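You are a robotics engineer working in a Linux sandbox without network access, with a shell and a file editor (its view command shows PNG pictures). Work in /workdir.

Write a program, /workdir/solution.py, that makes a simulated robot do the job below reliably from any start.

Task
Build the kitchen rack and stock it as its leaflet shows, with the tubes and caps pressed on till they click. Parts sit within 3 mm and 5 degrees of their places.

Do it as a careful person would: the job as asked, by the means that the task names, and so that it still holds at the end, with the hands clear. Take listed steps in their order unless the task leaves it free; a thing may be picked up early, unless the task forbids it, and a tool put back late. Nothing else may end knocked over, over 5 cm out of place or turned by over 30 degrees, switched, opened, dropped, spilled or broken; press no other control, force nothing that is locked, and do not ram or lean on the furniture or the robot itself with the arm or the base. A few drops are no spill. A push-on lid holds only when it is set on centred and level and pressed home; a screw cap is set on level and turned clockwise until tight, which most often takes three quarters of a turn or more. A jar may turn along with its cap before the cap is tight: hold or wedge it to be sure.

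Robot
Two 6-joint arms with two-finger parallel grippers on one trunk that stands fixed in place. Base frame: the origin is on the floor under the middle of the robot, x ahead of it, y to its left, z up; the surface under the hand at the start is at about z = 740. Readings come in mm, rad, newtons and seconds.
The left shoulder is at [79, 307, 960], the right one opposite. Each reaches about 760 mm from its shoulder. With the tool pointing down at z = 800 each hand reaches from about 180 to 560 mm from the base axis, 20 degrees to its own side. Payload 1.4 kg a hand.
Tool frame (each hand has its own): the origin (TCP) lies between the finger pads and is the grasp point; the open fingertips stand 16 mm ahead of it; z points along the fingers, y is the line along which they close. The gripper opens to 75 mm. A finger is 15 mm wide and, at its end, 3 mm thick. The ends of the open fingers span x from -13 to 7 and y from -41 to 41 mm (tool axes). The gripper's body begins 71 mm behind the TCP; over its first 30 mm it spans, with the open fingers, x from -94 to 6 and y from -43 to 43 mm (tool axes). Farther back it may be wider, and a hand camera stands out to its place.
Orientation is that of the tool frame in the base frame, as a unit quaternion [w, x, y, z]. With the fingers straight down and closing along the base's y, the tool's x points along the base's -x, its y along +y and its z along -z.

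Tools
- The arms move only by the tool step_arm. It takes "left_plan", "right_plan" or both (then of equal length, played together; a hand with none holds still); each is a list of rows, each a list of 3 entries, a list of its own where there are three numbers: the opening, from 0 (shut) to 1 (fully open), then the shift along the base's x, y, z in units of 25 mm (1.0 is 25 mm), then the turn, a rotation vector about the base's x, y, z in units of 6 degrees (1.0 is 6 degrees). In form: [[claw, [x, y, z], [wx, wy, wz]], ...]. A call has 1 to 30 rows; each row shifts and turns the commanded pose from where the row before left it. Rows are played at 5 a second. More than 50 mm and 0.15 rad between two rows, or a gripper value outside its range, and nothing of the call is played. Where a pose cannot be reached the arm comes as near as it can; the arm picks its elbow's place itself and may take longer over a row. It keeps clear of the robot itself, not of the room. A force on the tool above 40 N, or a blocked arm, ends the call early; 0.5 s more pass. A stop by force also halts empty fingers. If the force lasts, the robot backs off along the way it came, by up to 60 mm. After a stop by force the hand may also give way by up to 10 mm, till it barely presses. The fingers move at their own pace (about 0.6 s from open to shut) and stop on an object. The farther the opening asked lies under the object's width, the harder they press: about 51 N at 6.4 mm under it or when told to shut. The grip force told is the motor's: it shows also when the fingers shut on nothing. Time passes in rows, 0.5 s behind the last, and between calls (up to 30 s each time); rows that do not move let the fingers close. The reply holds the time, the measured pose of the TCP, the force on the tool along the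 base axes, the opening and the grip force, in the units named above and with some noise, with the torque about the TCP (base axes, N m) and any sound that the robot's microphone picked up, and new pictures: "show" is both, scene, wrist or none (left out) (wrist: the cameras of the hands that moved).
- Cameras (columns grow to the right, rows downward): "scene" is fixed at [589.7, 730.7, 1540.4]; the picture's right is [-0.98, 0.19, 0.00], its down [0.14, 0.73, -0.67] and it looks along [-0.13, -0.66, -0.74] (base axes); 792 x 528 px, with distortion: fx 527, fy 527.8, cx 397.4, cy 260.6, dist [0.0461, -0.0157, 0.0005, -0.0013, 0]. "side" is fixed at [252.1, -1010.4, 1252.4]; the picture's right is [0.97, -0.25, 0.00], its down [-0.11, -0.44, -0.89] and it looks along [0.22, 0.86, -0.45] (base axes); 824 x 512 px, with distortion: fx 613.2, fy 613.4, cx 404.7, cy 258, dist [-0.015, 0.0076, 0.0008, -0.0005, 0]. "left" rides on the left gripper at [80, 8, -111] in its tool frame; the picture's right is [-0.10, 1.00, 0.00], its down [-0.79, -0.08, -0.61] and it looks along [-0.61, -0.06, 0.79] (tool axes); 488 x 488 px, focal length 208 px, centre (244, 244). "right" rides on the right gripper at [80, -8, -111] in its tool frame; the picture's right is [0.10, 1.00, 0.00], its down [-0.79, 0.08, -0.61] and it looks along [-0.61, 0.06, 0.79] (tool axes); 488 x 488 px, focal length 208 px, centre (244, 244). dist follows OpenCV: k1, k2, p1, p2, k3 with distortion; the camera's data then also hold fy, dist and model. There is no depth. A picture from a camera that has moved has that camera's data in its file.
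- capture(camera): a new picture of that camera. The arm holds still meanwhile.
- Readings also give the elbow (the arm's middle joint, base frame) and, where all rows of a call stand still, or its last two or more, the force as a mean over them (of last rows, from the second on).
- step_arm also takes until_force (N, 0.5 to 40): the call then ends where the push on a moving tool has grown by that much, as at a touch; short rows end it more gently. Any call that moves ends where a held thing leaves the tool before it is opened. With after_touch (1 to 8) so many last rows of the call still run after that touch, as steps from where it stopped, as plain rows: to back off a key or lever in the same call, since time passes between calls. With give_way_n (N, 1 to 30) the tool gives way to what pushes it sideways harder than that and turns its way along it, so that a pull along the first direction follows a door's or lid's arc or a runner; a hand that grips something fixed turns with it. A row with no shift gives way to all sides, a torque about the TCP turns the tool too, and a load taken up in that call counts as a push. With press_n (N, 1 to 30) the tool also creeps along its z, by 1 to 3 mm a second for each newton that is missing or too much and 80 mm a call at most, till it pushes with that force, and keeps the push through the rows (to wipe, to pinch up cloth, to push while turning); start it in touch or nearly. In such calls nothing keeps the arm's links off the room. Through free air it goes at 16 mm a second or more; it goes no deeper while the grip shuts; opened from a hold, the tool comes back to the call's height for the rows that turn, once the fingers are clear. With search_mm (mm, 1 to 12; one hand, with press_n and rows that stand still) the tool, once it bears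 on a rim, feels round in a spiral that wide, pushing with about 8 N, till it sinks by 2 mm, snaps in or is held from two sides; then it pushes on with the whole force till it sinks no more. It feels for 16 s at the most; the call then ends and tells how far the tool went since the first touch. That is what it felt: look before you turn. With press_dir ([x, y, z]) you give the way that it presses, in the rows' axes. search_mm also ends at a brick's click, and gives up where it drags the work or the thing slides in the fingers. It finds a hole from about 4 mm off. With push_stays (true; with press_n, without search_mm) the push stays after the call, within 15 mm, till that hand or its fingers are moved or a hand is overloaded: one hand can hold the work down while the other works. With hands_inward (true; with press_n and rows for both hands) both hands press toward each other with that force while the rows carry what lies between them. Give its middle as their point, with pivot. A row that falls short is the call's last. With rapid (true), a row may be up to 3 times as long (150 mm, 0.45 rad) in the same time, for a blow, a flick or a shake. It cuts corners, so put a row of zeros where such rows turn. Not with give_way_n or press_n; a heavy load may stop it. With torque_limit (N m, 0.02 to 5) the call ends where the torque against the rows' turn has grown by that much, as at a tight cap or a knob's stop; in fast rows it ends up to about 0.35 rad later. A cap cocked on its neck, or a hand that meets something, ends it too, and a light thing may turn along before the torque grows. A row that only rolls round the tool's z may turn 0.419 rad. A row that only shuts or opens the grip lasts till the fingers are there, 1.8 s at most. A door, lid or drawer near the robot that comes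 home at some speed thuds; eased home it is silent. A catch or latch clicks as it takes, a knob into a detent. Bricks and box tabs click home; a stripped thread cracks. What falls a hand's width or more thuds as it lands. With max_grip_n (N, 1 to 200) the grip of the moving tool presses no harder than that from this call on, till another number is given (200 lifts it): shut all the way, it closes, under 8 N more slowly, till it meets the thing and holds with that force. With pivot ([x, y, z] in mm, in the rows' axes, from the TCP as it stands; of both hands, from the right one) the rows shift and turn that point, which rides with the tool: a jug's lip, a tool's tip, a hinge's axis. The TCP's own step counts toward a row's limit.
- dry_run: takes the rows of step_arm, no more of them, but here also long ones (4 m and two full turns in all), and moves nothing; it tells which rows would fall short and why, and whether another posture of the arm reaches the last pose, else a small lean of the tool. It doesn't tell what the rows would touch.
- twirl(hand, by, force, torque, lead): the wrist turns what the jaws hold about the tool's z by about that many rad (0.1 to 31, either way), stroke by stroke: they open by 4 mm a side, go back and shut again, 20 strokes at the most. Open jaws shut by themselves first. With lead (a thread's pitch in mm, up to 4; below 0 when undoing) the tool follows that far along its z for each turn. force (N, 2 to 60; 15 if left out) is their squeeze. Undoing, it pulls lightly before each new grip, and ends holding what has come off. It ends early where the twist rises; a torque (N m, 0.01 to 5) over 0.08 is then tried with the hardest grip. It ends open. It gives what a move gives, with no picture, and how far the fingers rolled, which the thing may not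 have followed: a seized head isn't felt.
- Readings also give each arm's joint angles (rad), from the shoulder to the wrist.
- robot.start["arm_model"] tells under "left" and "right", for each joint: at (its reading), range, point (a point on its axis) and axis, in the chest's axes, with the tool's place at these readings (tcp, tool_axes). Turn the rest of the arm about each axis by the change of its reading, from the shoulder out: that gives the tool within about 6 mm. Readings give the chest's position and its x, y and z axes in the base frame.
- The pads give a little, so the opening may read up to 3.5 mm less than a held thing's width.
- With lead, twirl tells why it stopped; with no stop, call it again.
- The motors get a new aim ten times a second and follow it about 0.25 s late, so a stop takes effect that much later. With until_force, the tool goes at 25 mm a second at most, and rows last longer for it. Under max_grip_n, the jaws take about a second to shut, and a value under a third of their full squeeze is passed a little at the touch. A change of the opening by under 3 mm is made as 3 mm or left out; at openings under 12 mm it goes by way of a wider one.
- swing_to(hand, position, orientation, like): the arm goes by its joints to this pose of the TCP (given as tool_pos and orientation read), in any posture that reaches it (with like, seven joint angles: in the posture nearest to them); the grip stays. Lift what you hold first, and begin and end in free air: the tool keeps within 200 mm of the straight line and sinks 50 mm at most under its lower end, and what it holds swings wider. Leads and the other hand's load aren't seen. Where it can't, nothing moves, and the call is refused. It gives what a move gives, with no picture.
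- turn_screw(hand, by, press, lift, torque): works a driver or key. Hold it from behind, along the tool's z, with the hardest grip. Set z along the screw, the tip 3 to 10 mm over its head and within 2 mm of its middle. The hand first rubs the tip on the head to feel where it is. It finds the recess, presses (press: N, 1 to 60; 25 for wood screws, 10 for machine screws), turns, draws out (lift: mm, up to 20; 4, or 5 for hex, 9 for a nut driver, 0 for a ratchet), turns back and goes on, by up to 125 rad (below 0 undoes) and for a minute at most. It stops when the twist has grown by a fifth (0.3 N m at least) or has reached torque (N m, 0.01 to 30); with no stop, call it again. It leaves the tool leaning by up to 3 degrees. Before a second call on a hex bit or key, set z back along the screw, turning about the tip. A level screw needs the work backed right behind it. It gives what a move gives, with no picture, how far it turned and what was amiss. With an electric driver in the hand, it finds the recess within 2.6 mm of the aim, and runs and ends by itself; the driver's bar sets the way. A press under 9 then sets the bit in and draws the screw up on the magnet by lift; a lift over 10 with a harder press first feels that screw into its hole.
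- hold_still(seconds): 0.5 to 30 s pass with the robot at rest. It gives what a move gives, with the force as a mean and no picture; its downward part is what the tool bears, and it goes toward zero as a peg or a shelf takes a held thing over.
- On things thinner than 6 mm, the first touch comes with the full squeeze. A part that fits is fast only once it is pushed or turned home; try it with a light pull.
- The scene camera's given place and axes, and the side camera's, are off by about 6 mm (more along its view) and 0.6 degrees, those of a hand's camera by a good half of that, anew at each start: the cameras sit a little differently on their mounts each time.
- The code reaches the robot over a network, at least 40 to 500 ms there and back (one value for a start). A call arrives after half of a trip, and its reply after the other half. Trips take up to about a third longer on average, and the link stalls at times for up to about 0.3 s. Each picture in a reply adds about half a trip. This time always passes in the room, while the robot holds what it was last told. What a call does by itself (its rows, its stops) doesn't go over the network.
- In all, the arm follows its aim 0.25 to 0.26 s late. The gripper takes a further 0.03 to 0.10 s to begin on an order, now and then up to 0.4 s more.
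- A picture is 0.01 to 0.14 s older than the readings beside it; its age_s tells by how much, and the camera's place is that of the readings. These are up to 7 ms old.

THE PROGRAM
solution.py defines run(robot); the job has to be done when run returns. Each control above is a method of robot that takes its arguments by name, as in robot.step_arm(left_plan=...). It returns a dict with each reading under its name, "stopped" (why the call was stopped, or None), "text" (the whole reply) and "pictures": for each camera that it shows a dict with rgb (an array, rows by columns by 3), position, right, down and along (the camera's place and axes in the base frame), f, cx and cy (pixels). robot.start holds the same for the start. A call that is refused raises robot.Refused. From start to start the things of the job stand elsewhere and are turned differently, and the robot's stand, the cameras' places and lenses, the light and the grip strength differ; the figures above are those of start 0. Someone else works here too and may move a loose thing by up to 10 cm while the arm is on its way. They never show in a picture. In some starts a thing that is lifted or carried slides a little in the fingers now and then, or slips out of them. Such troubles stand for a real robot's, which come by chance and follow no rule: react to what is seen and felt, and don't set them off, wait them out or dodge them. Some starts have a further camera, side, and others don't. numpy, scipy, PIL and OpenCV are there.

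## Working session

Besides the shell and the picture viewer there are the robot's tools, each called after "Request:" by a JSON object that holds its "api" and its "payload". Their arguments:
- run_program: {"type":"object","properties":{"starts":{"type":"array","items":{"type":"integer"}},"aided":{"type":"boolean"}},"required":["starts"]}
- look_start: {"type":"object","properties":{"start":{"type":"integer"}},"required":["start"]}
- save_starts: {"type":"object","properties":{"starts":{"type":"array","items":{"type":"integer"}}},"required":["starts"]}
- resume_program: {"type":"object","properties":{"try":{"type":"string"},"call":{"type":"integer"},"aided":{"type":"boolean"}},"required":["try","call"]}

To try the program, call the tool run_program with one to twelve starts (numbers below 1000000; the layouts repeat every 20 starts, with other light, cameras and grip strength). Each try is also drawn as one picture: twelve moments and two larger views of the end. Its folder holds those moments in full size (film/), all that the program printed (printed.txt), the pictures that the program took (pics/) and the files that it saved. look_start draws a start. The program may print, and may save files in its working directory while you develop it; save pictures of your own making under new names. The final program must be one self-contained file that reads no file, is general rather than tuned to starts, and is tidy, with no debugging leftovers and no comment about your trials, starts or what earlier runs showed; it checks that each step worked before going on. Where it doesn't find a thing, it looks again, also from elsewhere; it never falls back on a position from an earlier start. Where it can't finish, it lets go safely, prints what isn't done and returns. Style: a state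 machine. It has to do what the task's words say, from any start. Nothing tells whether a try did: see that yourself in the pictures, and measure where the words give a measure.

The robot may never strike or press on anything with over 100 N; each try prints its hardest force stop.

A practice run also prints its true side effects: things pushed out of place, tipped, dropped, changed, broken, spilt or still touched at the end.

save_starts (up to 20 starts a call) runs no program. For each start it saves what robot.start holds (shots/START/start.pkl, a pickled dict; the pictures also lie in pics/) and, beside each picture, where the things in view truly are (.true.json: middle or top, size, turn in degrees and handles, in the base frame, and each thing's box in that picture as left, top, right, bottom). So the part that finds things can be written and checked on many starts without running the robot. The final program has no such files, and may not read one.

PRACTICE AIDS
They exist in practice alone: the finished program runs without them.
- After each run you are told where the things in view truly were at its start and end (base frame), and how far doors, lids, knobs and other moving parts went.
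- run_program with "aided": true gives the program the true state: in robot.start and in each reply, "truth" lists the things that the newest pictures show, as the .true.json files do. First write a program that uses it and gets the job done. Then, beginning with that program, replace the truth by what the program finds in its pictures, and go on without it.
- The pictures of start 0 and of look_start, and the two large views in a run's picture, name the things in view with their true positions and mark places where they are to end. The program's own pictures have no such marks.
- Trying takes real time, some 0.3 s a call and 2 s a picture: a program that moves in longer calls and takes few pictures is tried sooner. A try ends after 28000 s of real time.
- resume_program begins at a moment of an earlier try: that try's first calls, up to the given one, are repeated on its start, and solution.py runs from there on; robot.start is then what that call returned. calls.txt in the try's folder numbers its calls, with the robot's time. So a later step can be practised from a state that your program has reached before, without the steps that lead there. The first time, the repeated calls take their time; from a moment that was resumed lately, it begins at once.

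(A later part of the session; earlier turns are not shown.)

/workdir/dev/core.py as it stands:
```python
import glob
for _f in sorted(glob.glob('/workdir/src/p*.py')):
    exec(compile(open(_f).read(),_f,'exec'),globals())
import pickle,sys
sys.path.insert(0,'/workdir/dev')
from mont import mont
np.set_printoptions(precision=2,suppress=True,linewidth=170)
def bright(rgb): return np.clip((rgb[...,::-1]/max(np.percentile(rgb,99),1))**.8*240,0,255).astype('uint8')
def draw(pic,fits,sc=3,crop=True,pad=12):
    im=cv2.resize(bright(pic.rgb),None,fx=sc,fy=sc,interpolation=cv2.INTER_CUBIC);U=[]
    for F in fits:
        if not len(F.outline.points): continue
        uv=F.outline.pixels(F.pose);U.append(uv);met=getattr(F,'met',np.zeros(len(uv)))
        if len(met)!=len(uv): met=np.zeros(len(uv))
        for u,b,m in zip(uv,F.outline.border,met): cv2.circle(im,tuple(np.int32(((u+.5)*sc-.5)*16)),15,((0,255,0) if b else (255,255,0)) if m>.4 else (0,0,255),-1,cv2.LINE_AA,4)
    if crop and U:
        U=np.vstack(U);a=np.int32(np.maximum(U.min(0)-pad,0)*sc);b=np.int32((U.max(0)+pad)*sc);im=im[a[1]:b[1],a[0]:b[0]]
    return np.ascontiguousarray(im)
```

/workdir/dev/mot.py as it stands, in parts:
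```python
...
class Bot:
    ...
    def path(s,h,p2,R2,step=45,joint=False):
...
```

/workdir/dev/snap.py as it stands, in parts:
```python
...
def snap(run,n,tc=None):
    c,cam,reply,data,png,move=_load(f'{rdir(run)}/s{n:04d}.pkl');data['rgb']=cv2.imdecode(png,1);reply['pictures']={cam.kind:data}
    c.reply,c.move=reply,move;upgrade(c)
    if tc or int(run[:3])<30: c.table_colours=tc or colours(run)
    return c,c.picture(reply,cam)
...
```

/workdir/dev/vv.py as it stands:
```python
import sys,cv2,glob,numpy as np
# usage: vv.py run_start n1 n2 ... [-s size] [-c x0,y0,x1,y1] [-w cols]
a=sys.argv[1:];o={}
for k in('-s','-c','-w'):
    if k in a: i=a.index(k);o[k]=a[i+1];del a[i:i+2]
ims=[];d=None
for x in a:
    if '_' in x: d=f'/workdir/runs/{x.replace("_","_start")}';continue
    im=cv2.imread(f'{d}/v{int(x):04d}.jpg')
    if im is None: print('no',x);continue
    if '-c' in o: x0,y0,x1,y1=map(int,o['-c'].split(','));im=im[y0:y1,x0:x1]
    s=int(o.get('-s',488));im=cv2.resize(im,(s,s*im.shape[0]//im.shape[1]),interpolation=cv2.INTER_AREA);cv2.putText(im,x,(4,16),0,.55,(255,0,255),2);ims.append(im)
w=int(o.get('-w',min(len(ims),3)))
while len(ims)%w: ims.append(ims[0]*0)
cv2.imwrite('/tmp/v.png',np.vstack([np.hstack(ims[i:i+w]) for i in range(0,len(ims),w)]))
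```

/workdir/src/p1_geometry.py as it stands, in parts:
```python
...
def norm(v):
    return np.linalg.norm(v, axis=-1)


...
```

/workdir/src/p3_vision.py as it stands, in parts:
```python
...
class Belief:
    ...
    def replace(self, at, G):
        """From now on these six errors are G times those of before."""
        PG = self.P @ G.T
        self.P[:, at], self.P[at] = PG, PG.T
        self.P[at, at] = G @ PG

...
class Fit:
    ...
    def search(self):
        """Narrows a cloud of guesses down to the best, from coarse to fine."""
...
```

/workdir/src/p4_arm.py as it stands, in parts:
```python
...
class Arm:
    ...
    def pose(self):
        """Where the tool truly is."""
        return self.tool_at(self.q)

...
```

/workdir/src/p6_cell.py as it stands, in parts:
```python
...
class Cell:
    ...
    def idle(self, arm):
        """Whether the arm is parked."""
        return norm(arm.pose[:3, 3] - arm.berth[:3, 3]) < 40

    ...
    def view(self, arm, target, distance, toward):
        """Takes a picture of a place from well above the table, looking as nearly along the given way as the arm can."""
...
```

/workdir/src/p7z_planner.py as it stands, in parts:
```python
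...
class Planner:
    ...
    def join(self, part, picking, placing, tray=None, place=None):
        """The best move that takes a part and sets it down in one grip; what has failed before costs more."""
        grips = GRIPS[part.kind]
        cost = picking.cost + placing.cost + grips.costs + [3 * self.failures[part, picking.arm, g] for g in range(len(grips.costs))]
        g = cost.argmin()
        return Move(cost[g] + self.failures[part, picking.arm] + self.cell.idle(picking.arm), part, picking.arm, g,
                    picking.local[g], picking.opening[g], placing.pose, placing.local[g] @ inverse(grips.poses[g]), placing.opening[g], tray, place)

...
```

```bash
cd /workdir; cat > dev/slides.py <<'E'
import re,glob,sys
import numpy as np
for f in sorted(sum((glob.glob(f'/workdir/runs/{r}_start*/log.txt') for r in sys.argv[1:]),[])):
    st=None;held=False
    for l in open(f):
        if l.startswith('== '):
            st=l.split()[3]
            if st=='take': kind=' '.join(l.split()[4:6]).replace(' left','').replace(' right','');held=False
            if st in('release','recover'): held=False
        elif st=='take' and re.search(r'g[1-9]\d\.',l) and l.startswith('    #'): held=True
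        elif held and l.startswith('  look'):
            P=[p for p in l.split(' ',5)[5].split(' | ')]
            P=[p for p in P if p.startswith(kind[:8])]
            mine=[]
            for p in P:
                mine.append(p)
                if ' NO' not in p: pass
            first=P[:8]
            acc=[p for p in first if ' NO' not in p]
            def step(p):
                m=re.search(r'\[([^\]]*)\]\[([^\]]*)\]',p);return np.array(m[1].split(),float),np.array(m[2].split(),float)
            if not P: continue
            if acc:
                a,b=step(acc[0])
                if np.linalg.norm(a)>6 : print(f[14:26],st,l.split()[1],'ACC',acc[0][:100].strip())
            elif len(P)>1:
                best=max(first,key=lambda p:float(re.search(r'q([\d.]+)',p)[1]));print(f[14:26],st,l.split()[1],'none',best[:100].strip())
E
python3 dev/slides.py 036 039 047 | cut -c1-170 | head -70
```

```text
036_start116 fit #283 ACC long tub q0.88 n43 s2.7 [ 5.7 -0.3  5.4][-0.8 -2.1 -0. ] T[ -8 -12  -1]t157/14
036_start116 fit #325 ACC long tub q0.88 n42 s2.0 [ 6.4 -0.3  2.2][-0.1 -0.9 -0.1] T[-14 -16  -5]t167/2
036_start116 fit #353 ACC long tub q0.86 n40 s2.0 [6.9 0.1 2.2][ 0.3 -2.4  0. ] T[-19 -19  -7]t165/3
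036_start84/ take #94 ACC short tu q0.79 n36 s2.4 [ 9.  -0.3 -0.2][-0.4  3.2 -0. ] T[ 2 -2  6]t90/76
036_start84/ take #116 ACC short tu q0.73 n47 s2.2 [-2.8  0.1 -5.5][ 0.1 -8.2  0. ] T[ 7 -2 -2]t90/93
036_start84/ take #350 ACC beige sh q0.70 n112 s2.4 [ 0.1 -0.5 -6.6][-1.8  1.1 -0.1]
036_start93/ bring #696 ACC orange s q0.70 n137 s3.4 [-0.7 -0.7 -6.3][-1.  -0.7  0.2] T[-5  4 -2]y1t2/2
039_start100 bring #418 ACC short tu q0.71 n51 s1.9 [7.2 0.1 1.6][-0.  2.  0.]
039_start103 take #342 ACC short tu q0.68 n56 s1.7 [-3.7  0.   5.8][ 0.3 -0.9  0. ] T[ 3 -3 -1]t88/89
039_start111 bring #217 ACC long tub q0.97 n53 s1.7 [ 5.2 -0.  -3.8][ 0.   3.6 -0. ] T[ 6  4 -2]t3/177
039_start111 take #512 ACC blue box q0.88 n72 s2.8 [8.7 0.1 0.8][  0.1 -13.8  -0.3] T[ 1 -1 -1]y1t1/1
047_start115 take #327 ACC long tub q0.71 n41 s2.4 [ 0.5  0.2 -8.1][ 0.7 -3.3 -0. ] T[-2 -5  0]t90/87
047_start118 bring #53 ACC base q0.87 n82 s2.9 [ 0.7  0.4 -6.6][ 1.4 -0.4  0.2] T[ 2 -4 -2]y-1t1/1
047_start119 take #392 ACC short tu q0.72 n54 s2.8 [-7.  -0.  10.1][-0.2 -1.4 -0. ] T[ 0 11  0]t94/88
047_start120 bring #520 ACC pink box q0.74 n74 s1.7 [ 1.8 -0.1 -6. ][-0.3 -1.   0.1] T[-1  3  0]y-0t0/0
047_start129 bring #484 ACC pink box q0.83 n75 s3.2 [  1.2  -0.1 -12.3][-0.2 -3.   0.3] T[-7  4 -1]y0t2/3
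047_start133 take #679 ACC pink box q0.92 n75 s1.6 [ 0.5  0.  -6.6][-0. -1.  0.] T[ 8  8 -1]y1t1/1
047_start133 bring #682 ACC pink box q0.80 n77 s2.6 [ -1.5   0.  -10.2][ 0.  -0.9 -0.1] T[-5  5 -1]y1t1/1
047_start133 bring #711 ACC orange s q0.73 n67 s3.9 [-0.3 -1.5 -7.8][-1.9 -1.5  0.4] T[-7  4 -2]y2t3/3
047_start134 bring #82 ACC base q0.84 n76 s2.3 [ 0.1  0.1 -6.1][ 0.9 -0.   0.1] T[ 7  6 -4]y0t2/2
047_start134 take #485 ACC pink box q0.90 n78 s2.9 [  0.8   0.  -28.7][-0.1 -2.1 -0.1] T[14 10  1]y0t2/2
047_start136 take #517 ACC short tu q0.79 n52 s3.2 [9.3 0.1 0. ][ -0.  -11.3   0. ] T[-5  0  9]t90/107
047_start136 take #750 ACC cap q0.70 n27 s2.3 [-7.7 -0.1  0.2][-0.2  9.4 -0. ] T[-4 -8  1]t1/19
```

```bash
cd /workdir; cat src/p6z_scout.py
```

```text
# ---------------------------------------------------------------- keeping track of the parts

STOCK = {"base": 1, "orange shelf": 1, "pink box": 1, "blue box": 1, "yellow box": 1, "beige shelf": 1,
         "cap": 4, "long tube": 4, "short tube": 4}
UNKNOWN = (300, 60)
OVERVIEWS = [(300, 380, 20, 10), (480, 380, 25, 22), (500, 230, -20, 25), (320, 180, -15, 8)]
CAP_OVER = shift(z=CAP_HEIGHT) @ spin(0, np.pi)


class Part(Thing):
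    """A part of the job. Its evidence tells that a tube is a long one, or that a cap's mouth is where it is taken to be."""

    def __init__(self, belief, kind, pose, doubt, evidence):
        super().__init__(belief, kind, SHAPES[kind], pose, doubt)
        self.sightings, self.evidence = 1, evidence

    @property
    def sure(self):
        return self.sightings >= 2 and (abs(self.evidence) > 1.1 or not self.shape.small)

    @property
    def middle(self):
        return apply(self.pose, self.shape.middle[None])[0]

    @property
    def upright(self):
        return bool(abs(self.pose[2, 2]) > 0.7)

    @property
    def raised(self):
        """Whether it lies on something other than the table."""
        rest = min(ways_to_lie(self.kind), key=lambda way: abs(way[2, 2] - self.upright))
        return bool(self.middle[2] > apply(rest, self.shape.middle[None])[0, 2] + 3.5)


class Scout(Cell):
    """Finds the parts on the table, and finds them again when they have moved or fallen."""

    def __init__(self, robot):
        super().__init__(robot)
        self.bare, self.lost, self.losses = np.zeros(TABLE_GRID.shape[:2]), {}, 0
        self.probe = Thing(self.belief, "probe", None, frame(), np.ones(6))
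        for arm in self.arms:
            self.measure(self.picture(robot.start, arm.camera), arm.fingers)

    @property
    def loose(self):
        return [p for p in self.parts if p.parent is None]

    @property
    def rack(self):
        return next(p for p in self.parts if p.kind == "base")

    @property
    def hands(self):
        return [arm.fingers for arm in self.arms]

    def lacking(self):
        return [kind for kind, n in STOCK.items() if sum(p.kind == kind and p.sure for p in self.parts) < n]

    def lose(self, part):
        """Notes where a part was last known; till it has been sought, the arms keep well above that place."""
        self.parts.remove(part)
        self.losses += 1
        terrain = Terrain(self.solids(), part.shape, part.middle)
        top = terrain.height(terrain.place + around(24) * np.arange(0, 100, 8)[:, None, None]).max()
        self.lost.setdefault(part.kind, terrain.place + Z * top)
        if part.parent is not None:
            self.unsafe.append((slab(130, 130, 55), frame(p=terrain.place + Z * top)))
            part.local, part.parent = part.pose, None

    def colours(self, picture, kind, but=None):
        """Other things are left out of the rating, unless they lie behind the part."""
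        def behind(thing):
            eye, target = apply(inverse(thing.pose), np.array([picture.camera.place, but.middle]))
            return norm(target - eye) < thing.shape.depth(eye, unit(target - eye)[None])[0] < np.inf

        others = [p for p in self.parts if p is not but and not (but and but.raised and behind(p))]
        return Colours(picture, kind, picture.covered(others + self.hands))

    def review(self, picture, part):
        """Checks a loose part against a picture: True if it is seen, False if it is gone, None if that can't be told."""
        if norm(part.place - picture.camera.place) > 650 or (part.kind == "base" and self.carried_by(part)):
            return None
        fit = self.fit(picture, part, [Slip(lying_doubt(part.kind, part.pose, 10, 8, *(4, 4) * part.raised), 0.12)])
        if fit.count == 0:
            return None
        verdict = self.colours(picture, part.kind, part).judge(picture.camera.pose @ fit.pose)
        mirrors = part.shape.shiny and part.raised
        if fit.good and (mirrors or verdict.filled > (0.45, 0.2, 0.08)[part.sure + int(fit.quality > 0.65)]):
            fit.accept()
            part.sightings = min(part.sightings + (verdict.in_view > 0.5), 3)
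            if part.shape.small and verdict.in_view > 0.75 and abs(part.evidence) < 2.5:
                (self.weigh_mouth if part.kind == "cap" else self.weigh_length)(picture, part)
            return True
        if verdict.in_view < 0.7 or (part.sure and fit.quality > (0.35 if verdict.filled > 0.2 else 0.55)):
            return None
        part.sightings = min(part.sightings - 1, 1)
        if part.sightings <= 0 or verdict.filled < 0.2:
            self.lose(part)
        return False

    def weigh_length(self, picture, tube):
        """Adds what the colours and the edges at a tube's ends tell of its length."""
        vote, poses = self.colours(picture, tube.kind, tube).tube_lengths(tube.pose)
        vote = 0.6 * (vote - 0.15)
        for sign, (kind, pose) in zip((1, -1), poses.items()):
            fit = Fit(picture, self.probe_at(kind, pose, lying_doubt(kind, pose, 3, 3)), self.screens(tube))
            for end in (1, -1) if fit.count else ():
                weight = fit.outline.weight * (end * fit.outline.points[:, 2] > SHAPES[kind].high[2] - 0.01)
                vote += sign * 1.3 * weight @ (fit.met - 0.4) / max(weight.sum(), 2)
        tube.evidence += np.clip(vote, -1, 1)
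        kind = "long tube" if tube.evidence > 0 else "short tube"
        if kind != tube.kind:
            tube.kind, tube.shape = kind, SHAPES[kind]
            tube.put(poses[kind], lying_doubt(kind, poses[kind], *UNKNOWN))
            self.first_fit(picture, tube).accept()

    def weigh_mouth(self, picture, cap):
        """Adds what a cap's nearer end tells of the way round that it lies: its mouth is dark within."""
        pose = inverse(picture.camera.pose) @ cap.pose
        facing = unit(inverse(pose)[:3, 3] - cap.shape.middle)[2]
        if abs(facing) > 0.45:
            end = Z * CAP_HEIGHT * (facing > 0)
            inner, outer = (picture.lookup(picture.light, apply(pose, end + around(12) * r)).mean() for r in (4, 10))
            cap.evidence += np.sign(facing) * np.clip((inner / outer - 0.87) / 0.1, -1, 1)
        if cap.evidence < 0:
            cap.local, cap.evidence = cap.local @ CAP_OVER, -cap.evidence
            self.belief.replace(cap.at, self.belief.columns(cap.at, adjoint(inverse(CAP_OVER))))

    def probe_at(self, kind, pose, doubt):
        self.probe.shape = SHAPES[kind]
        self.probe.put(pose, doubt)
        return self.probe

    def first_fit(self, picture, thing):
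        return Fit(picture, thing, self.screens(thing), roughly_there=True)

    def take_up(self, picture, kind, pose, doubt, evidence):
        part = Part(self.belief, kind, pose, doubt, evidence)
        for pressed_on in self.parts:
            if isinstance(pressed_on.parent, Part) and pressed_on.parent.kind == kind:
                pressed_on.parent = part
        self.parts.append(part)
        self.first_fit(picture, part).accept()
        return part

    def discover(self, picture, kind, rest, odd):
        """Takes up the parts of a kind that lie in this way on the table and are not yet known."""
        colours, small = self.colours(picture, kind), SHAPES[kind].small
        for pose in guesses(colours, rest, 12 if small else 3):
            if Space(self.solids()).gaps(apply(pose, colours.shape.middle[None]), 0)[0] < 6:
                continue
            if family(kind) == "tube":
                vote, poses = colours.tube_lengths(pose)
                kind = "long tube" if vote > 0 else "short tube"
                pose = poses[kind]
            doubt = lying_doubt(kind, pose, *UNKNOWN)
            fit = self.first_fit(picture, self.probe_at(kind, pose, doubt))
            verdict = self.colours(picture, kind).judge(picture.camera.pose @ fit.pose)
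            if small:
                stands_out = verdict.worst_border > 0.35 or (kind != "cap" and fit.quality > 0.75 and verdict.worst_border > 0.08)
                found = fit.quality > (0.72 if kind == "cap" else 0.5) and verdict.filled > 0.55 and stands_out
            else:
                found = fit.quality > 0.68 and verdict.worst_filled > 0.5 and verdict.spill < (0.8 if odd else 0.4)
            if found and verdict.in_view > (0.75 if small else 0.55):
                part = self.take_up(picture, kind, pose, doubt, 2.5 * (kind == "cap" and not odd))
                if family(kind) == "tube":
                    self.weigh_length(picture, part)
                if not small:
                    break

    def discover_fallen(self, picture, kind, place):
        """Takes up a part that fell near a place, however it lies or leans on what is there."""
        shape, known, found = SHAPES[kind], Space(self.solids()), []
        terrain = Terrain(self.solids(), shape, place)
        covered = picture.covered([p for p in self.parts if p.kind == "cap"] + self.hands)
        if shape.shiny:
            rater = Contours(picture, kind, covered | self.known_edges(picture))
        else:
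            rater = Colours(picture, kind, covered, anywhere=True)
        for rest, lean in itertools.product(ways_to_lie(kind), (0, 12)):
            for pose in guesses(rater, rest, 10, terrain, lean * DEG) if not (lean and shape.small and rest[2, 2] > 0.5) else ():
                doubt = lying_doubt(kind, pose, *UNKNOWN, 2 + lean, 0.5 + lean)
                for _ in range(2):
                    start, fit = pose, self.first_fit(picture, self.probe_at(kind, pose, doubt))
                    pose = picture.camera.pose @ fit.pose
                sunk, gap = (terrain.lower(pose) - pose)[2, 3], clearance(known, shape, pose)
                if fit.count > shape.radius / 4 + 12 and sunk > -12 and -7 < gap < (5 if lean else np.inf):
                    found.append((fit.quality - lean / 200, rater.rate(pose[None])[0], start, doubt))
        for quality, rating, pose, doubt in sorted(found, key=lambda each: -each[0] - each[1]):
            if quality > least_quality(kind) + 0.15 and rating > 0.25:
                return self.take_up(picture, kind, pose, doubt, {"long tube": 3, "short tube": -3}.get(kind, 0))

    def known_edges(self, picture):
        """The pixels at which the known parts have their edges."""
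        mask, to_camera = np.zeros(picture.light.shape, np.uint8), inverse(picture.camera.pose)
        for part in self.parts:
            pose = to_camera @ part.pose
            outline = Outline(picture, part.shape, pose, [(shape, to_camera @ at) for shape, at in self.screens(part)])
            along = outline.normal[:, ::-1] * (1, -1) * outline.half[:, None] * 1.3
            cv2.polylines(mask, np.int32(np.stack([outline.pixels(pose) + s * along for s in (1, -1)], 1) + 0.5), False, 1, 4)
        return mask > 0

    def best_matches(self, picture):
        """The loose parts that together fit a picture best; one false first match would mislead a camera that is in doubt."""
        def chain(parts):
            score, matched = 0, []
            with self.belief.on_trial():
                for part in parts:
                    fit = self.fit(picture, part)
                    if fit.good and fit.quality > 0.6:
                        fit.accept()
                        score += (fit.quality - 0.4) * fit.count ** 0.5 - 0.05 * fit.surprise ** 2
                        matched.append(part)
            return score, matched

        counts = {p: self.fit(picture, p).count for p in self.loose if norm(p.place - picture.camera.place) < 650}
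        near = sorted((p for p in counts if counts[p] > 0), key=lambda p: -counts[p])
        best = (0, [])
        for first in near[:8]:
            if len(best[1]) < max(3, 0.7 * len(near)):
                best = max(best, chain([first] + [p for p in near if p is not first]), key=lambda each: each[0])
        return best[1]

    def scan(self, picture, odd=False, first=()):
        """Takes in all that a picture shows of the table; odd also looks for parts that have fallen."""
        for part in dict.fromkeys([*first, *sorted(self.loose, key=lambda p: (not p.sure, -p.shape.radius))]):
            self.review(picture, part)
        picture.silhouettes.clear()
        for kind, place in self.lost.items():
            if odd and sum(p.kind == kind for p in self.parts) < STOCK[kind]:
                self.discover_fallen(picture, kind, place)
        for kind in dict.fromkeys(k.replace("long", "short") for k in self.lacking()):
            for rest in ways_to_lie(kind)[:None if odd else 1]:
                self.discover(picture, kind, rest, odd)
        local = apply(inverse(picture.camera.pose), TABLE_GRID)
        clear = picture.wood * ~picture.covered(self.hands)
        self.bare = np.maximum(self.bare, picture.lookup(clear, local) * (norm(local) < 800))

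    def inspect(self, target, distance, odd=False, toward=None):
        """Scans a picture of a place, taken along the given way or from a side that is chosen by chance."""
        toward = aimed(self.rng.uniform(0, 2 * np.pi), 20 * DEG)[:3, 2] if toward is None else toward
        for arm in sorted(self.arms, key=lambda arm: -arm.side * (target[1] + self.rng.normal() * 50)):
            with contextlib.suppress(Trouble):
                return self.scan(self.view(arm, target, distance, toward), odd)

    def examine(self, part):
        """Takes a closer look at a part; a cap that lies on its side is seen from one of its ends."""
        if part.kind == "cap" and not part.upright:
            self.inspect(part.middle, 250, toward=part.pose[:3, 2] * self.rng.choice((-1, 1)) - Z)
        else:
            self.inspect(part.middle, 290)

    def overview(self, first):
        """Scans the whole table from above, from one arm's end to the other's; False if the pictures disagree."""
        self.play(first, hold=1)
        for arm, views in (first, OVERVIEWS), (self.other(first), OVERVIEWS[::-1]):
            for x, y, azimuth, tilt in views:
                with contextlib.suppress(Trouble):
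                    self.park(self.other(arm))
                    self.travel(arm, shift(x, y * arm.side, 1005) @ aimed(azimuth * arm.side * DEG, tilt * DEG))
                    picture = self.look(arm)
                    self.measure(picture, arm.fingers)
                    self.scan(picture, first=self.best_matches(picture))
        if self.losses > 3 or sum(p.sure for p in self.parts) < 14:
            return False
        self.survey()
        return self.losses <= 6

    def survey(self):
        """Looks again, and from elsewhere, until every part is known for sure."""
        places = [np.array([x, y, TABLE_Z]) for y in (420, 150, -420, -150) for x in (360, 620)]
        asked = collections.Counter()
        for _ in range(32):
            lacking = [family(kind) for kind in self.lacking()]
            if not lacking:
                break
            for kind in "long tube", "short tube":
                tubes = [p for p in self.loose if p.kind == kind and p.sure]
                if sum(p.kind == kind and p.sure for p in self.parts) > STOCK[kind] and "tube" in lacking:
                    min(tubes, key=lambda p: abs(p.evidence)).evidence *= 0.1
            unsure = [p for p in self.loose if not p.sure and family(p.kind) in lacking]
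            lost = [kind for kind in self.lost if family(kind) in lacking and asked[kind] < 5 + asked["table"] // 2]
            if unsure and asked[unsure[0]] >= 5:
                self.parts.remove(unsure[0])
            elif unsure:
                asked[unsure[0]] += 1
                self.examine(unsure[0])
            elif lost:
                aside = self.rng.normal(size=3) * (20, 20, 0) * min(asked[lost[0]], 3)
                asked[lost[0]] += 1
                self.inspect(self.lost[lost[0]] + aside, 280 if SHAPES[lost[0]].small else 330, odd=True)
            else:
                asked["table"] += 1
                self.inspect(places[asked["table"] % len(places)] + self.rng.normal(size=3) * (40, 60, 0), 330, odd=True)
        self.lost, self.unsafe = {kind: place for kind, place in self.lost.items() if kind in self.lacking()}, []
        for part in self.loose:
            if not part.sure and part.kind not in self.lacking():
                self.parts.remove(part)

    def relocate(self, picture, thing, whole, poses, doubt):
        """Tries poses of a whole for the one at which a thing on it best fits a picture; False if none does."""
        def fit_at(pose):
            whole.put(pose, doubt)
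            return Fit(picture, thing, self.screens(thing))

        fit = fit_at(poses[np.argmax([(fit.quality - 0.4) * fit.count for fit in map(fit_at, poses)])])
        found = fit.count > thing.shape.radius / 3 and fit.quality > least_quality(thing.kind) + 0.15
        if found:
            fit.accept()
        else:
            whole.put(poses[0], doubt)
        return found

    def find_rack(self):
        """Seeks the rack around where it stood, by the edges of its top tray; a bare base is checked like any loose part."""
        trays = [p for p in self.parts if family(p.kind) == "shelf" and p.parent is not None]
        if any(p.parent is not None for p in self.parts):
            tray, offsets = max([self.rack, *trays], key=lambda p: p.place[2]), itertools.product(range(-120, 121, 30), repeat=2)
            poses = [moved(self.rack.local, (*offset, 0)) for offset in sorted(offsets, key=np.linalg.norm)]
            for arm in sorted(self.arms, key=lambda arm: -arm.side * tray.place[1]):
                with contextlib.suppress(Trouble):
                    if self.relocate(self.view(arm, tray.middle, 300, -Z), tray, self.rack, poses, spread(12, 0.2, 0.05, 10)):
                        break
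        elif "base" not in self.lacking():
            self.rack.sightings = 1
        self.bumped = False

    def map_table(self):
        """Works out how far each place is from where the table has not been seen, and from where something may stand."""
        covered = Space(self.solids()).gaps(TABLE_GRID + 14 * Z, 0) < 12
        self.bare = np.maximum(self.bare, covered)
        doubtful = cv2.morphologyEx(cv2.medianBlur(np.uint8(self.bare < 0.6), 5), cv2.MORPH_OPEN, np.ones((7, 7), np.uint8)) > 0
        self.to_edge = distance_transform_edt(~doubtful) * GRID_STEP
        far = doubtful & ((TABLE_GRID[..., 0] > 600) | (np.abs(TABLE_GRID[..., 1]) > 680))
        self.to_unseen = (distance_transform_edt(~far) - distance_transform_edt(far)) * GRID_STEP + 20
```

```bash
cd /workdir; for s in 119 134; do awk '/box slipped out/{f=1} f&&/== .* take/{print; exit} f' runs/047_start$s/log.txt | cut -c1-170 | head -50; echo; done
```

```text
bring: the yellow box slipped out
== #776 t1541.5 recover 
    #778 t1544.5  lead [0.  0.  0.1] F[ 0.2 -0.3  0. ] w74.9 g0.1
== #783 t1552.5 find_parts 
  look #785 l 
  look #788 l 
  look #791 l 
  look #794 l 
  look #797 l 
== #798 t1617.2 choose 
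choose: not found: yellow box
== #798 t1617.2 recover 
== #800 t1619.7 find_parts 
  look #802 l 
== #802 t1625.2 choose 
== #802 t1625.2 take yellow box left cost -1.1 from [591.1 138.  737.4] to [372.2   8.4 930.6] orange shelf grip 18 at [ 0.  0. 26.] open 75.0/75.0 z [0.18, -0.68, -0.71]

bring: the pink box slipped out
== #486 t1063.3 recover 
    #489 t1068.1  lead [-0.1  0.2  0.3] F[-0.1 -0.4 -0.3] w74.9 g0.0
== #489 t1068.1 find_parts 
  look #491 r 
  look #494 r 
  look #497 r 
  look #500 r 
  look #503 r 
== #504 t1136.1 choose 
choose: not found: pink box
== #504 t1136.1 recover 
== #506 t1138.9 find_parts 
  look #508 r 
== #508 t1145.3 choose 
== #508 t1145.3 take pink box right cost 5.0 from [ 401.  -261.9  740.7] to [ 392. -520.  740.] table grip 18 at [ 0.  0. 22.] open 75.0/75.0 z [0.58, 0.43, -0.69] -> z [
```

```bash
cd /workdir/dev; OMP_NUM_THREADS=1 python3 vv.py 047_119 785 788 791 794 797 802 -s 420 -w 3; cat > /tmp/t1.py <<'E'
import sys; sys.path.insert(0,'/workdir/dev')
from snap import *
for run,n in (('047_119',797),('047_134',503)):
  c,p=snap(run,n)
  print(c.lost,[(u[1][:3,3]) for u in c.unsafe],[a.pose[:3,3] for a in c.arms],[c.idle(a) for a in c.arms])
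  print([t for t in c.reply['truth'] if 'box' in t['name']])
  def play(arm,*a,**k): raise KeyError('would move')
  c.play=play
  for tgt in ([360,420,740],[620,150,740],[360,-150,740]):
    for arm in c.arms:
      try: c.view(arm,np.array(tgt,float),330,-Z)
      except (Trouble,KeyError) as t: print(tgt,arm.name,t)
E
OMP_NUM_THREADS=1 python3 /tmp/t1.py | cut -c1-400; sed -n 784,802p ../runs/047_start119/calls.txt
```

```text
{'yellow box': array([569.59, 117.78, 965.86])} [array([569.59, 117.78, 965.86])] [array([ 527.12,  184.09, 1132.28]), array([ 280.4 , -522.07, 1030.01])] [np.False_, np.True_]
[{'name': 'food bag box', 'centre': [371.0, 17.0, 772.0], 'size': [180.0, 56.0, 50.0], 'yaw': -179.0, 'tilt': 0, 'foot_top_z': [747.0, 797.0]}, {'name': 'glove box', 'centre': [370.0, 17.0, 868.0], 'size': [180.0, 56.0, 36.0], 'yaw': 2.0, 'tilt': 0, 'foot_top_z': [850.0, 886.0]}, {'name': 'baking paper box', 'centre': [583.0, 149.0, 760.0], 'size': [180.0, 56.0, 40.0], 'yaw': -75.0, 'tilt': 0, 'fo
[360, 420, 740] left 'would move'
[360, 420, 740] right 'would move'
[620, 150, 740] left 'would move'
[620, 150, 740] right 'would move'
[360, -150, 740] left the left arm can't look there
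[360, -150, 740] right 'would move'
{'pink box': array([ 433.3 , -287.64,  865.54])} [array([ 433.3 , -287.64,  865.54])] [array([ 278.18,  518.76, 1031.83]), array([ 341.56, -401.84, 1052.36])] [np.True_, np.False_]
[{'name': 'food bag box', 'centre': [355.0, -64.0, 772.0], 'size': [180.0, 56.0, 50.0], 'yaw': -100.0, 'tilt': 0, 'foot_top_z': [747.0, 797.0]}, {'name': 'glove box', 'centre': [410.0, -254.0, 758.0], 'size': [180.0, 56.0, 36.0], 'yaw': 38.0, 'tilt': 0, 'foot_top_z': [740.0, 776.0]}, {'name': 'baking paper box', 'centre': [571.0, -102.0, 760.0], 'size': [180.0, 56.0, 40.0], 'yaw': -91.0, 'tilt': 0
[360, 420, 740] left 'would move'
[360, 420, 740] right 'would move'
[620, 150, 740] left 'would move'
[620, 150, 740] right 'would move'
[360, -150, 740] left 'would move'
[360, -150, 740] right 'would move'
784 1559.0 s step_arm
785 1560.2 s step_arm
786 1567.3 s step_arm
787 1571.6 s step_arm
788 1572.8 s step_arm
789 1579.9 s step_arm
790 1584.0 s step_arm
791 1585.2 s step_arm
792 1592.2 s step_arm
793 1596.4 s step_arm
794 1597.6 s step_arm
795 1604.8 s step_arm
796 1609.1 s step_arm
797 1610.3 s step_arm
798 1617.2 s step_arm
799 1618.5 s step_arm
800 1619.7 s step_arm
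801 1624.0 s step_arm
802 1625.2 s step_arm
```

View /tmp/v.png

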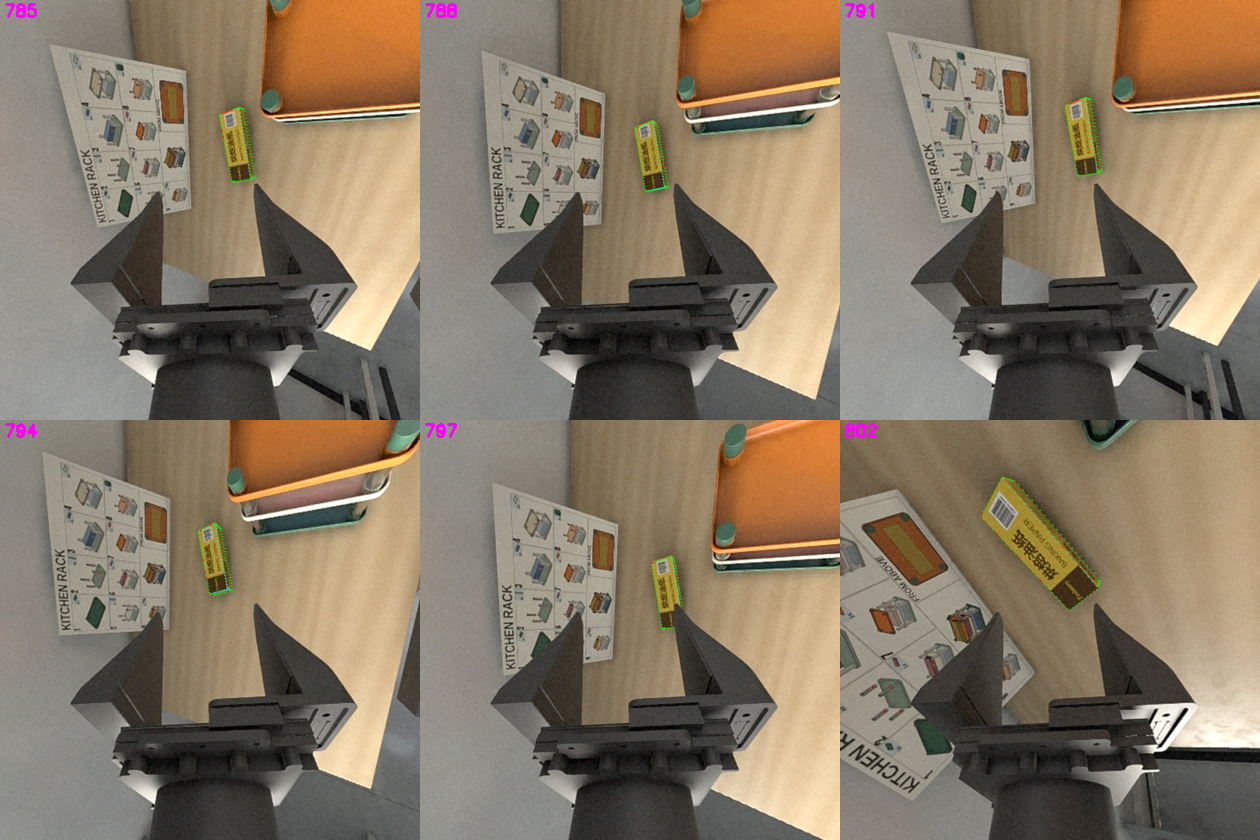

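```bash
cd /workdir/dev; cat ed.py; cat ev.sh; awk '/tube slipped out/{f=1} f&&/== .* take/{print; exit} f' ../runs/047_start133/log.txt | cut -c1-170 | head -30; grep -n -B12 -A8 "!!.*force" ../runs/047_start115/log.txt | cut -c1-230
```

```text
import glob
def sub(f,a,b,n=1):
    f=glob.glob(f'/workdir/src/{f}_*.py')[0] if '/' not in f else f
    s=open(f).read(); assert a in s,(f,a); assert n==0 or s.count(a)==1,(f,a,s.count(a)); open(f,'w').write(s.replace(a,b))
def func(f,name,text):
    """replace def/class block"""
    import re
    f=glob.glob(f'/workdir/src/{f}_*.py')[0];L=open(f).read().split('\n')
    I=[i for i,l in enumerate(L) if re.match(rf'\s*(def|class) {name}\b',l)];assert len(I)==1,(name,I);i=I[0];ind=len(L[i])-len(L[i].lstrip());j=i+1
    while j<len(L) and (not L[j].strip() or len(L[j])-len(L[j].lstrip())>ind): j+=1
    while not L[j-1].strip(): j-=1
    if not text.strip():
        while L[i-1].strip().startswith('@'): i-=1
        while not L[i-1].strip(): i-=1
    L[i:j]=text.strip('\n').split('\n') if text.strip() else [];open(f,'w').write('\n'.join(L))
#!/bin/bash
# events: ev.sh 026_21 [from to]
grep -v 'stops so far\|^  look\|^    #\|== .* \(choose\|bring\|fit\|release\|recover\|find_parts\) $' /workdir/runs/${1/_/_start}/log.txt | awk -v a=${2:-0} -v b=${3:-99999} '{ if (match($0,/#[0-9]+/)) n=substr($0,RSTART+1,RLENGTH-1)+0; if (n>=a && n<=b) print }' | sed -E 's/ +/ /g; s/ t[0-9.]+//; s/ at \[.*(open [0-9./]+).*slack/ \1 sl/; s/\.[0-9]+//g; s/\[ /[/g; s/\.? ?\]/]/g; s/^== //; s/ take / /; s/\. / /g' | grep -v '^ !! #[0-9]* snap$' | cut -c1-150 | head -${4:-45}
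take: the short tube slipped out
== #450 t890.8 recover 
    #452 t893.8  lead [0.  0.  0.1] F[ 0.   0.1 -0.1] w40.0 g0.1
== #457 t902.3 find_parts 
  look #460 l 
  look #462 l short tu NO q0.54 n41 s0.6 f0.72 v1.00
  look #465 l 
  look #468 l 
  look #471 l short tu NO q0.54 n54 s0.3 f0.72 v1.00
  look #474 l 
  look #476 l 
== #477 t1004.7 choose 
== #477 t1004.7 take short tube right cost -2.8 from [ 341.9 -520.7  750.9] to [ 399.6 -235.2  895.2] beige shelf grip 14 at [0. 0. 0.] open 40.0/40.0 z [0.51, -0.39, -0.
19-  look #34 r cap q0.90 n13 s0.7 [ 0.8 -0.   0.5][-0.  -0.1 -0. ] T[-92 -15 -45]t0/0
20-== #34 t102.0 bring 
21-  look #36 r cap q0.93 n13 s1.6 [ 0.4  0.1 -0.9][0.  0.2 0. ] 
22-== #36 t108.6 fit 
23-    #37 t110.6 miss [ 0.4 -0.4 14.9] [-0.1 -0.3  0.1] lead [ 2.7 -0.8 -3.1] F[0.5 1.  1.7] w22.9 g51.0
24-    #38 t111.8 miss [ 1.1 -0.4 13. ] [-0.  -0.3  0.2] lead [ 1.  -1.1 -3.1] F[-1.   0.3  1.8] w22.9 g51.4
25-    #39 t113.4 miss [0.1 0.1 8.1] [-0.  -0.3  0.2] lead [ 1.4 -1.  -3. ] F[-0.3  0.3  2.2] w22.9 g50.8
26-    #40 t114.8 miss [-0.   0.2  4.1] [0.2 0.  0.2] lead [ 1.1 -1.1 -3.2] F[-1.4  0.7  2.1] w22.9 g51.0
27-    #41 t116.2 miss [-1.   0.9  1.9] [0.3 0.2 0.1] lead [ 2.3 -1.6 -4.1] F[-3.1  1.8  8.6] w22.9 g50.6
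28-    #42 t117.5 miss [-0.8  1.2  0.8] [ 0.4  0.1 -0.2] lead [ 3.1 -3.  -5.8] F[-4.7  0.9 25.9] w22.9 g51.0
29-== #42 t117.5 release 
30-   ?? #43 stopped in row 1 (right hand): the force on the tool passed its limit at 40 N (the readings are from after the stop); the commanded pose is now the measured one
31:   !! #43 t118.6 stopped in row 1 (right hand): the force on the tool passed its limit at 40 N (the readings are from after the stop); the commanded pose is now the measured one 
32-    #43 t118.6 miss [-0.7  2.1 -0.2] [ 0.7  0.1 -0.6] lead [0. 0. 0.] F[-5.5  1.2 23.6] w37.4 g0.0
33-  look #45 r cap q0.93 n30 s0.6 f0.77 v1.00 [-0.   2.5  0.7][ 0.  -0.2  0.1] 
34-== #45 t121.7 choose 
35-== #45 t121.7 take short tube right cost 5.1 from [ 400.5 -114.4  750.9] to [ 464.  -448.   750.9] table grip 9 at [0. 0. 0.] open 40.0/40.0 z [-0.0, 0.0, -1.0] -> z [-0.0, 0.0, -1.0] x [-0.94, 0.34, -0.0] slack 104 57
36-  look #48 r base q0.88 n86 s1.2 f0.84 v0.62 [ 0.6 -0.2 -1. ][0.3 0.3 0.2] T[ 3 -7 -2]y-1t0/0 | pink box q0.97 n22 s1.6 f0.53 v0.04 [ 0.6 -0.4  0.9][-0.3 -0.1  0.1] T[ 2 -6  0]y-1t0/0 | cap q0.91 n10 s0.9 f0.46 v0.19 [-0.3  0.2
37-  look #50 r base q0.83 n70 s0.8 f0.81 v0.44 [-0.  -0.  -0.3][ 0.1  0.  -0.1] T[ 3 -7 -2]y-1t0/0 | pink box q0.96 n14 s1.0 f0.37 v0.01 [ 0.1 -0.4  0.2][-0.  -0.   0.1] T[ 1 -6  0]y-1t0/0 | short tu q0.76 n59 s0.7 f0.69 v1.00 [-
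38-    #56 t141.5  lead [1.5 2.3 1.6] F[ 2.7  1.8 -0.5] w21.0 g51.0
39-  look #58 r short tu q0.75 n44 s1.3 [-0.1 -0.   0.2][-0.2 -1.3  0. ] T[ 3 -6 -1]t90/89
```

```bash
cd /workdir/dev; grep -n -B5 -A6 "can't be made out" ../runs/047_start126/log.txt | cut -c1-420
```

```text
30-    #44 t128.3 miss [-0.   0.1 -1.3] [-0.3  0.1 -0. ] lead [ 1.5 -0.8 -4.2] F[-2.3 -0.6  2.2] w74.9 g0.1
31-  look #46 r pink box q0.77 n80 s0.9 f0.80 v1.00 [ 5.8  0.  -0.3][ 0.   0.1 -0. ] T[17  6  0]y1t0/0
32-== #46 t131.5 choose 
33-== #46 t131.5 take base right cost 0.7 from [542.3 103.5 743. ] to [370.  90. 743.] table grip 43 at [113.8   0.   13. ] open 20.0/20.0 z [0.64, -0.01, -0.77] -> z [0.0, 0.64, -0.77] x [-0.0, -0.77, -0.64] slack 82 44
34-  look #49 r base NO q0.24 n132 s2.7 [ 1.   1.9 -1.3][ 0.6 -0.6 -0.5] T[-84 -24  -2]y0t0/0 | base NO q0.20 n132 s2.8 f0.66 v0.60 [-28.6   4.6  -0.3][ 0.1 -0.   4.4] T[-84 -24  -2]y0t0/0 | cap q0.90 n37 s1.1 f0.77 v1.00 [-1.6 -1.   0.3][-0.1 -0.  -0. ] T[-118  -19    0]t0/0 | short tu q0.67 n55 s1.2 f0.51 v1.00 [0.1 0.2 0.1][ 0.6 -0.   0. ] T[12  9  0]t90/90 | short tu q0.63 n46 s1.1 f0.47 v1.00 [-0.4  0.9  0.2][0.
35:take: the base can't be made out
36-  look #51 r base NO q0.19 n135 s1.5 [-1.7  1.1 -1.3][0.  0.2 2.4] T[-84 -23  -2]y0t0/0 | base NO q0.28 n120 s1.9 f0.66 v0.52 [-5.2 16.8 -0.6][ 0.1 -0.1 -2.5] T[-84 -23  -2]y0t0/0 | cap q0.89 n36 s0.8 f0.73 v1.00 [-0.6 -0.1  0.5][-0.1 -0.  -0. ] T[-118  -19    0]t0/0 | short tu q0.68 n54 s0.3 f0.42 v0.99 [-0.1 -0.1 -0. ][ 0.1 -0.  -0. ] T[12  9  0]t90/90
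37-== #51 t143.0 recover 
38-== #54 t148.2 find_parts 
39-  look #57 l base NO q0.09 n138 s0.9 | base NO q0.23 n128 s3.7 f0.46 v0.99
40-  look #59 l 
41-== #59 t166.0 choose 
```

```bash
cd /workdir; cat > dev/setdown.py <<'E'
import re,glob,sys
import numpy as np
R=[]
for f in sorted(sum((glob.glob(f'/workdir/runs/{r}_start*/log.txt') for r in sys.argv[1:]),[])):
    st=None;table=False;cur=[]
    for l in open(f):
        if l.startswith('== '):
            if st=='fit' and table and cur: R.append((f[14:26],n,kind,cur))
            st=l.split()[3];cur=[];n=l.split()[1]
            if st=='take': kind=l.split()[4];table=' table grip' in l
        elif st=='fit' and l.startswith('    #') and 'miss' in l:
            m=re.search(r'miss \[([^\]]*)\].*F\[([^\]]*)\]',l);cur.append((float(m[1].split()[2]),float(m[2].split()[2])))
F=np.array([c[-1][1]-c[0][1] for *_,c in R]);print(len(R),np.percentile(F,[10,50,75,90,97,100]))
print('last height',np.percentile([c[-1][0] for *_,c in R],[0,10,50,90,100]))
for r in R:
    if r[3][-1][1]-r[3][0][1]>11: print(*r[:3],r[3][-4:])
E
python3 dev/setdown.py 036 039 047
```

```text
174 [-0.3    3.65   6.175  8.27  11.381 24.2  ]
last height [-1.9 -0.9  0.2  1.4  3.3]
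036_start90/ #309 short [(8.0, 1.6), (4.3, 1.9), (2.3, 5.4), (1.4, 12.9)]
039_start111 #81 base [(8.2, 1.3), (5.7, 1.4), (1.5, 5.0), (-0.4, 18.4)]
039_start114 #75 base [(7.5, 1.0), (3.9, 0.7), (1.7, 6.4), (0.9, 14.1)]
047_start115 #36 cap [(8.1, 2.2), (4.1, 2.1), (1.9, 8.6), (0.8, 25.9)]
047_start120 #77 base [(9.1, 0.8), (4.1, 1.3), (1.1, 3.0), (-0.0, 15.3)]
047_start126 #122 short [(8.5, 3.2), (3.5, 2.7), (1.2, 2.8), (0.2, 14.6)]
047_start133 #59 short [(9.5, 1.9), (4.8, 3.1), (3.7, 7.7), (2.9, 13.5)]
```

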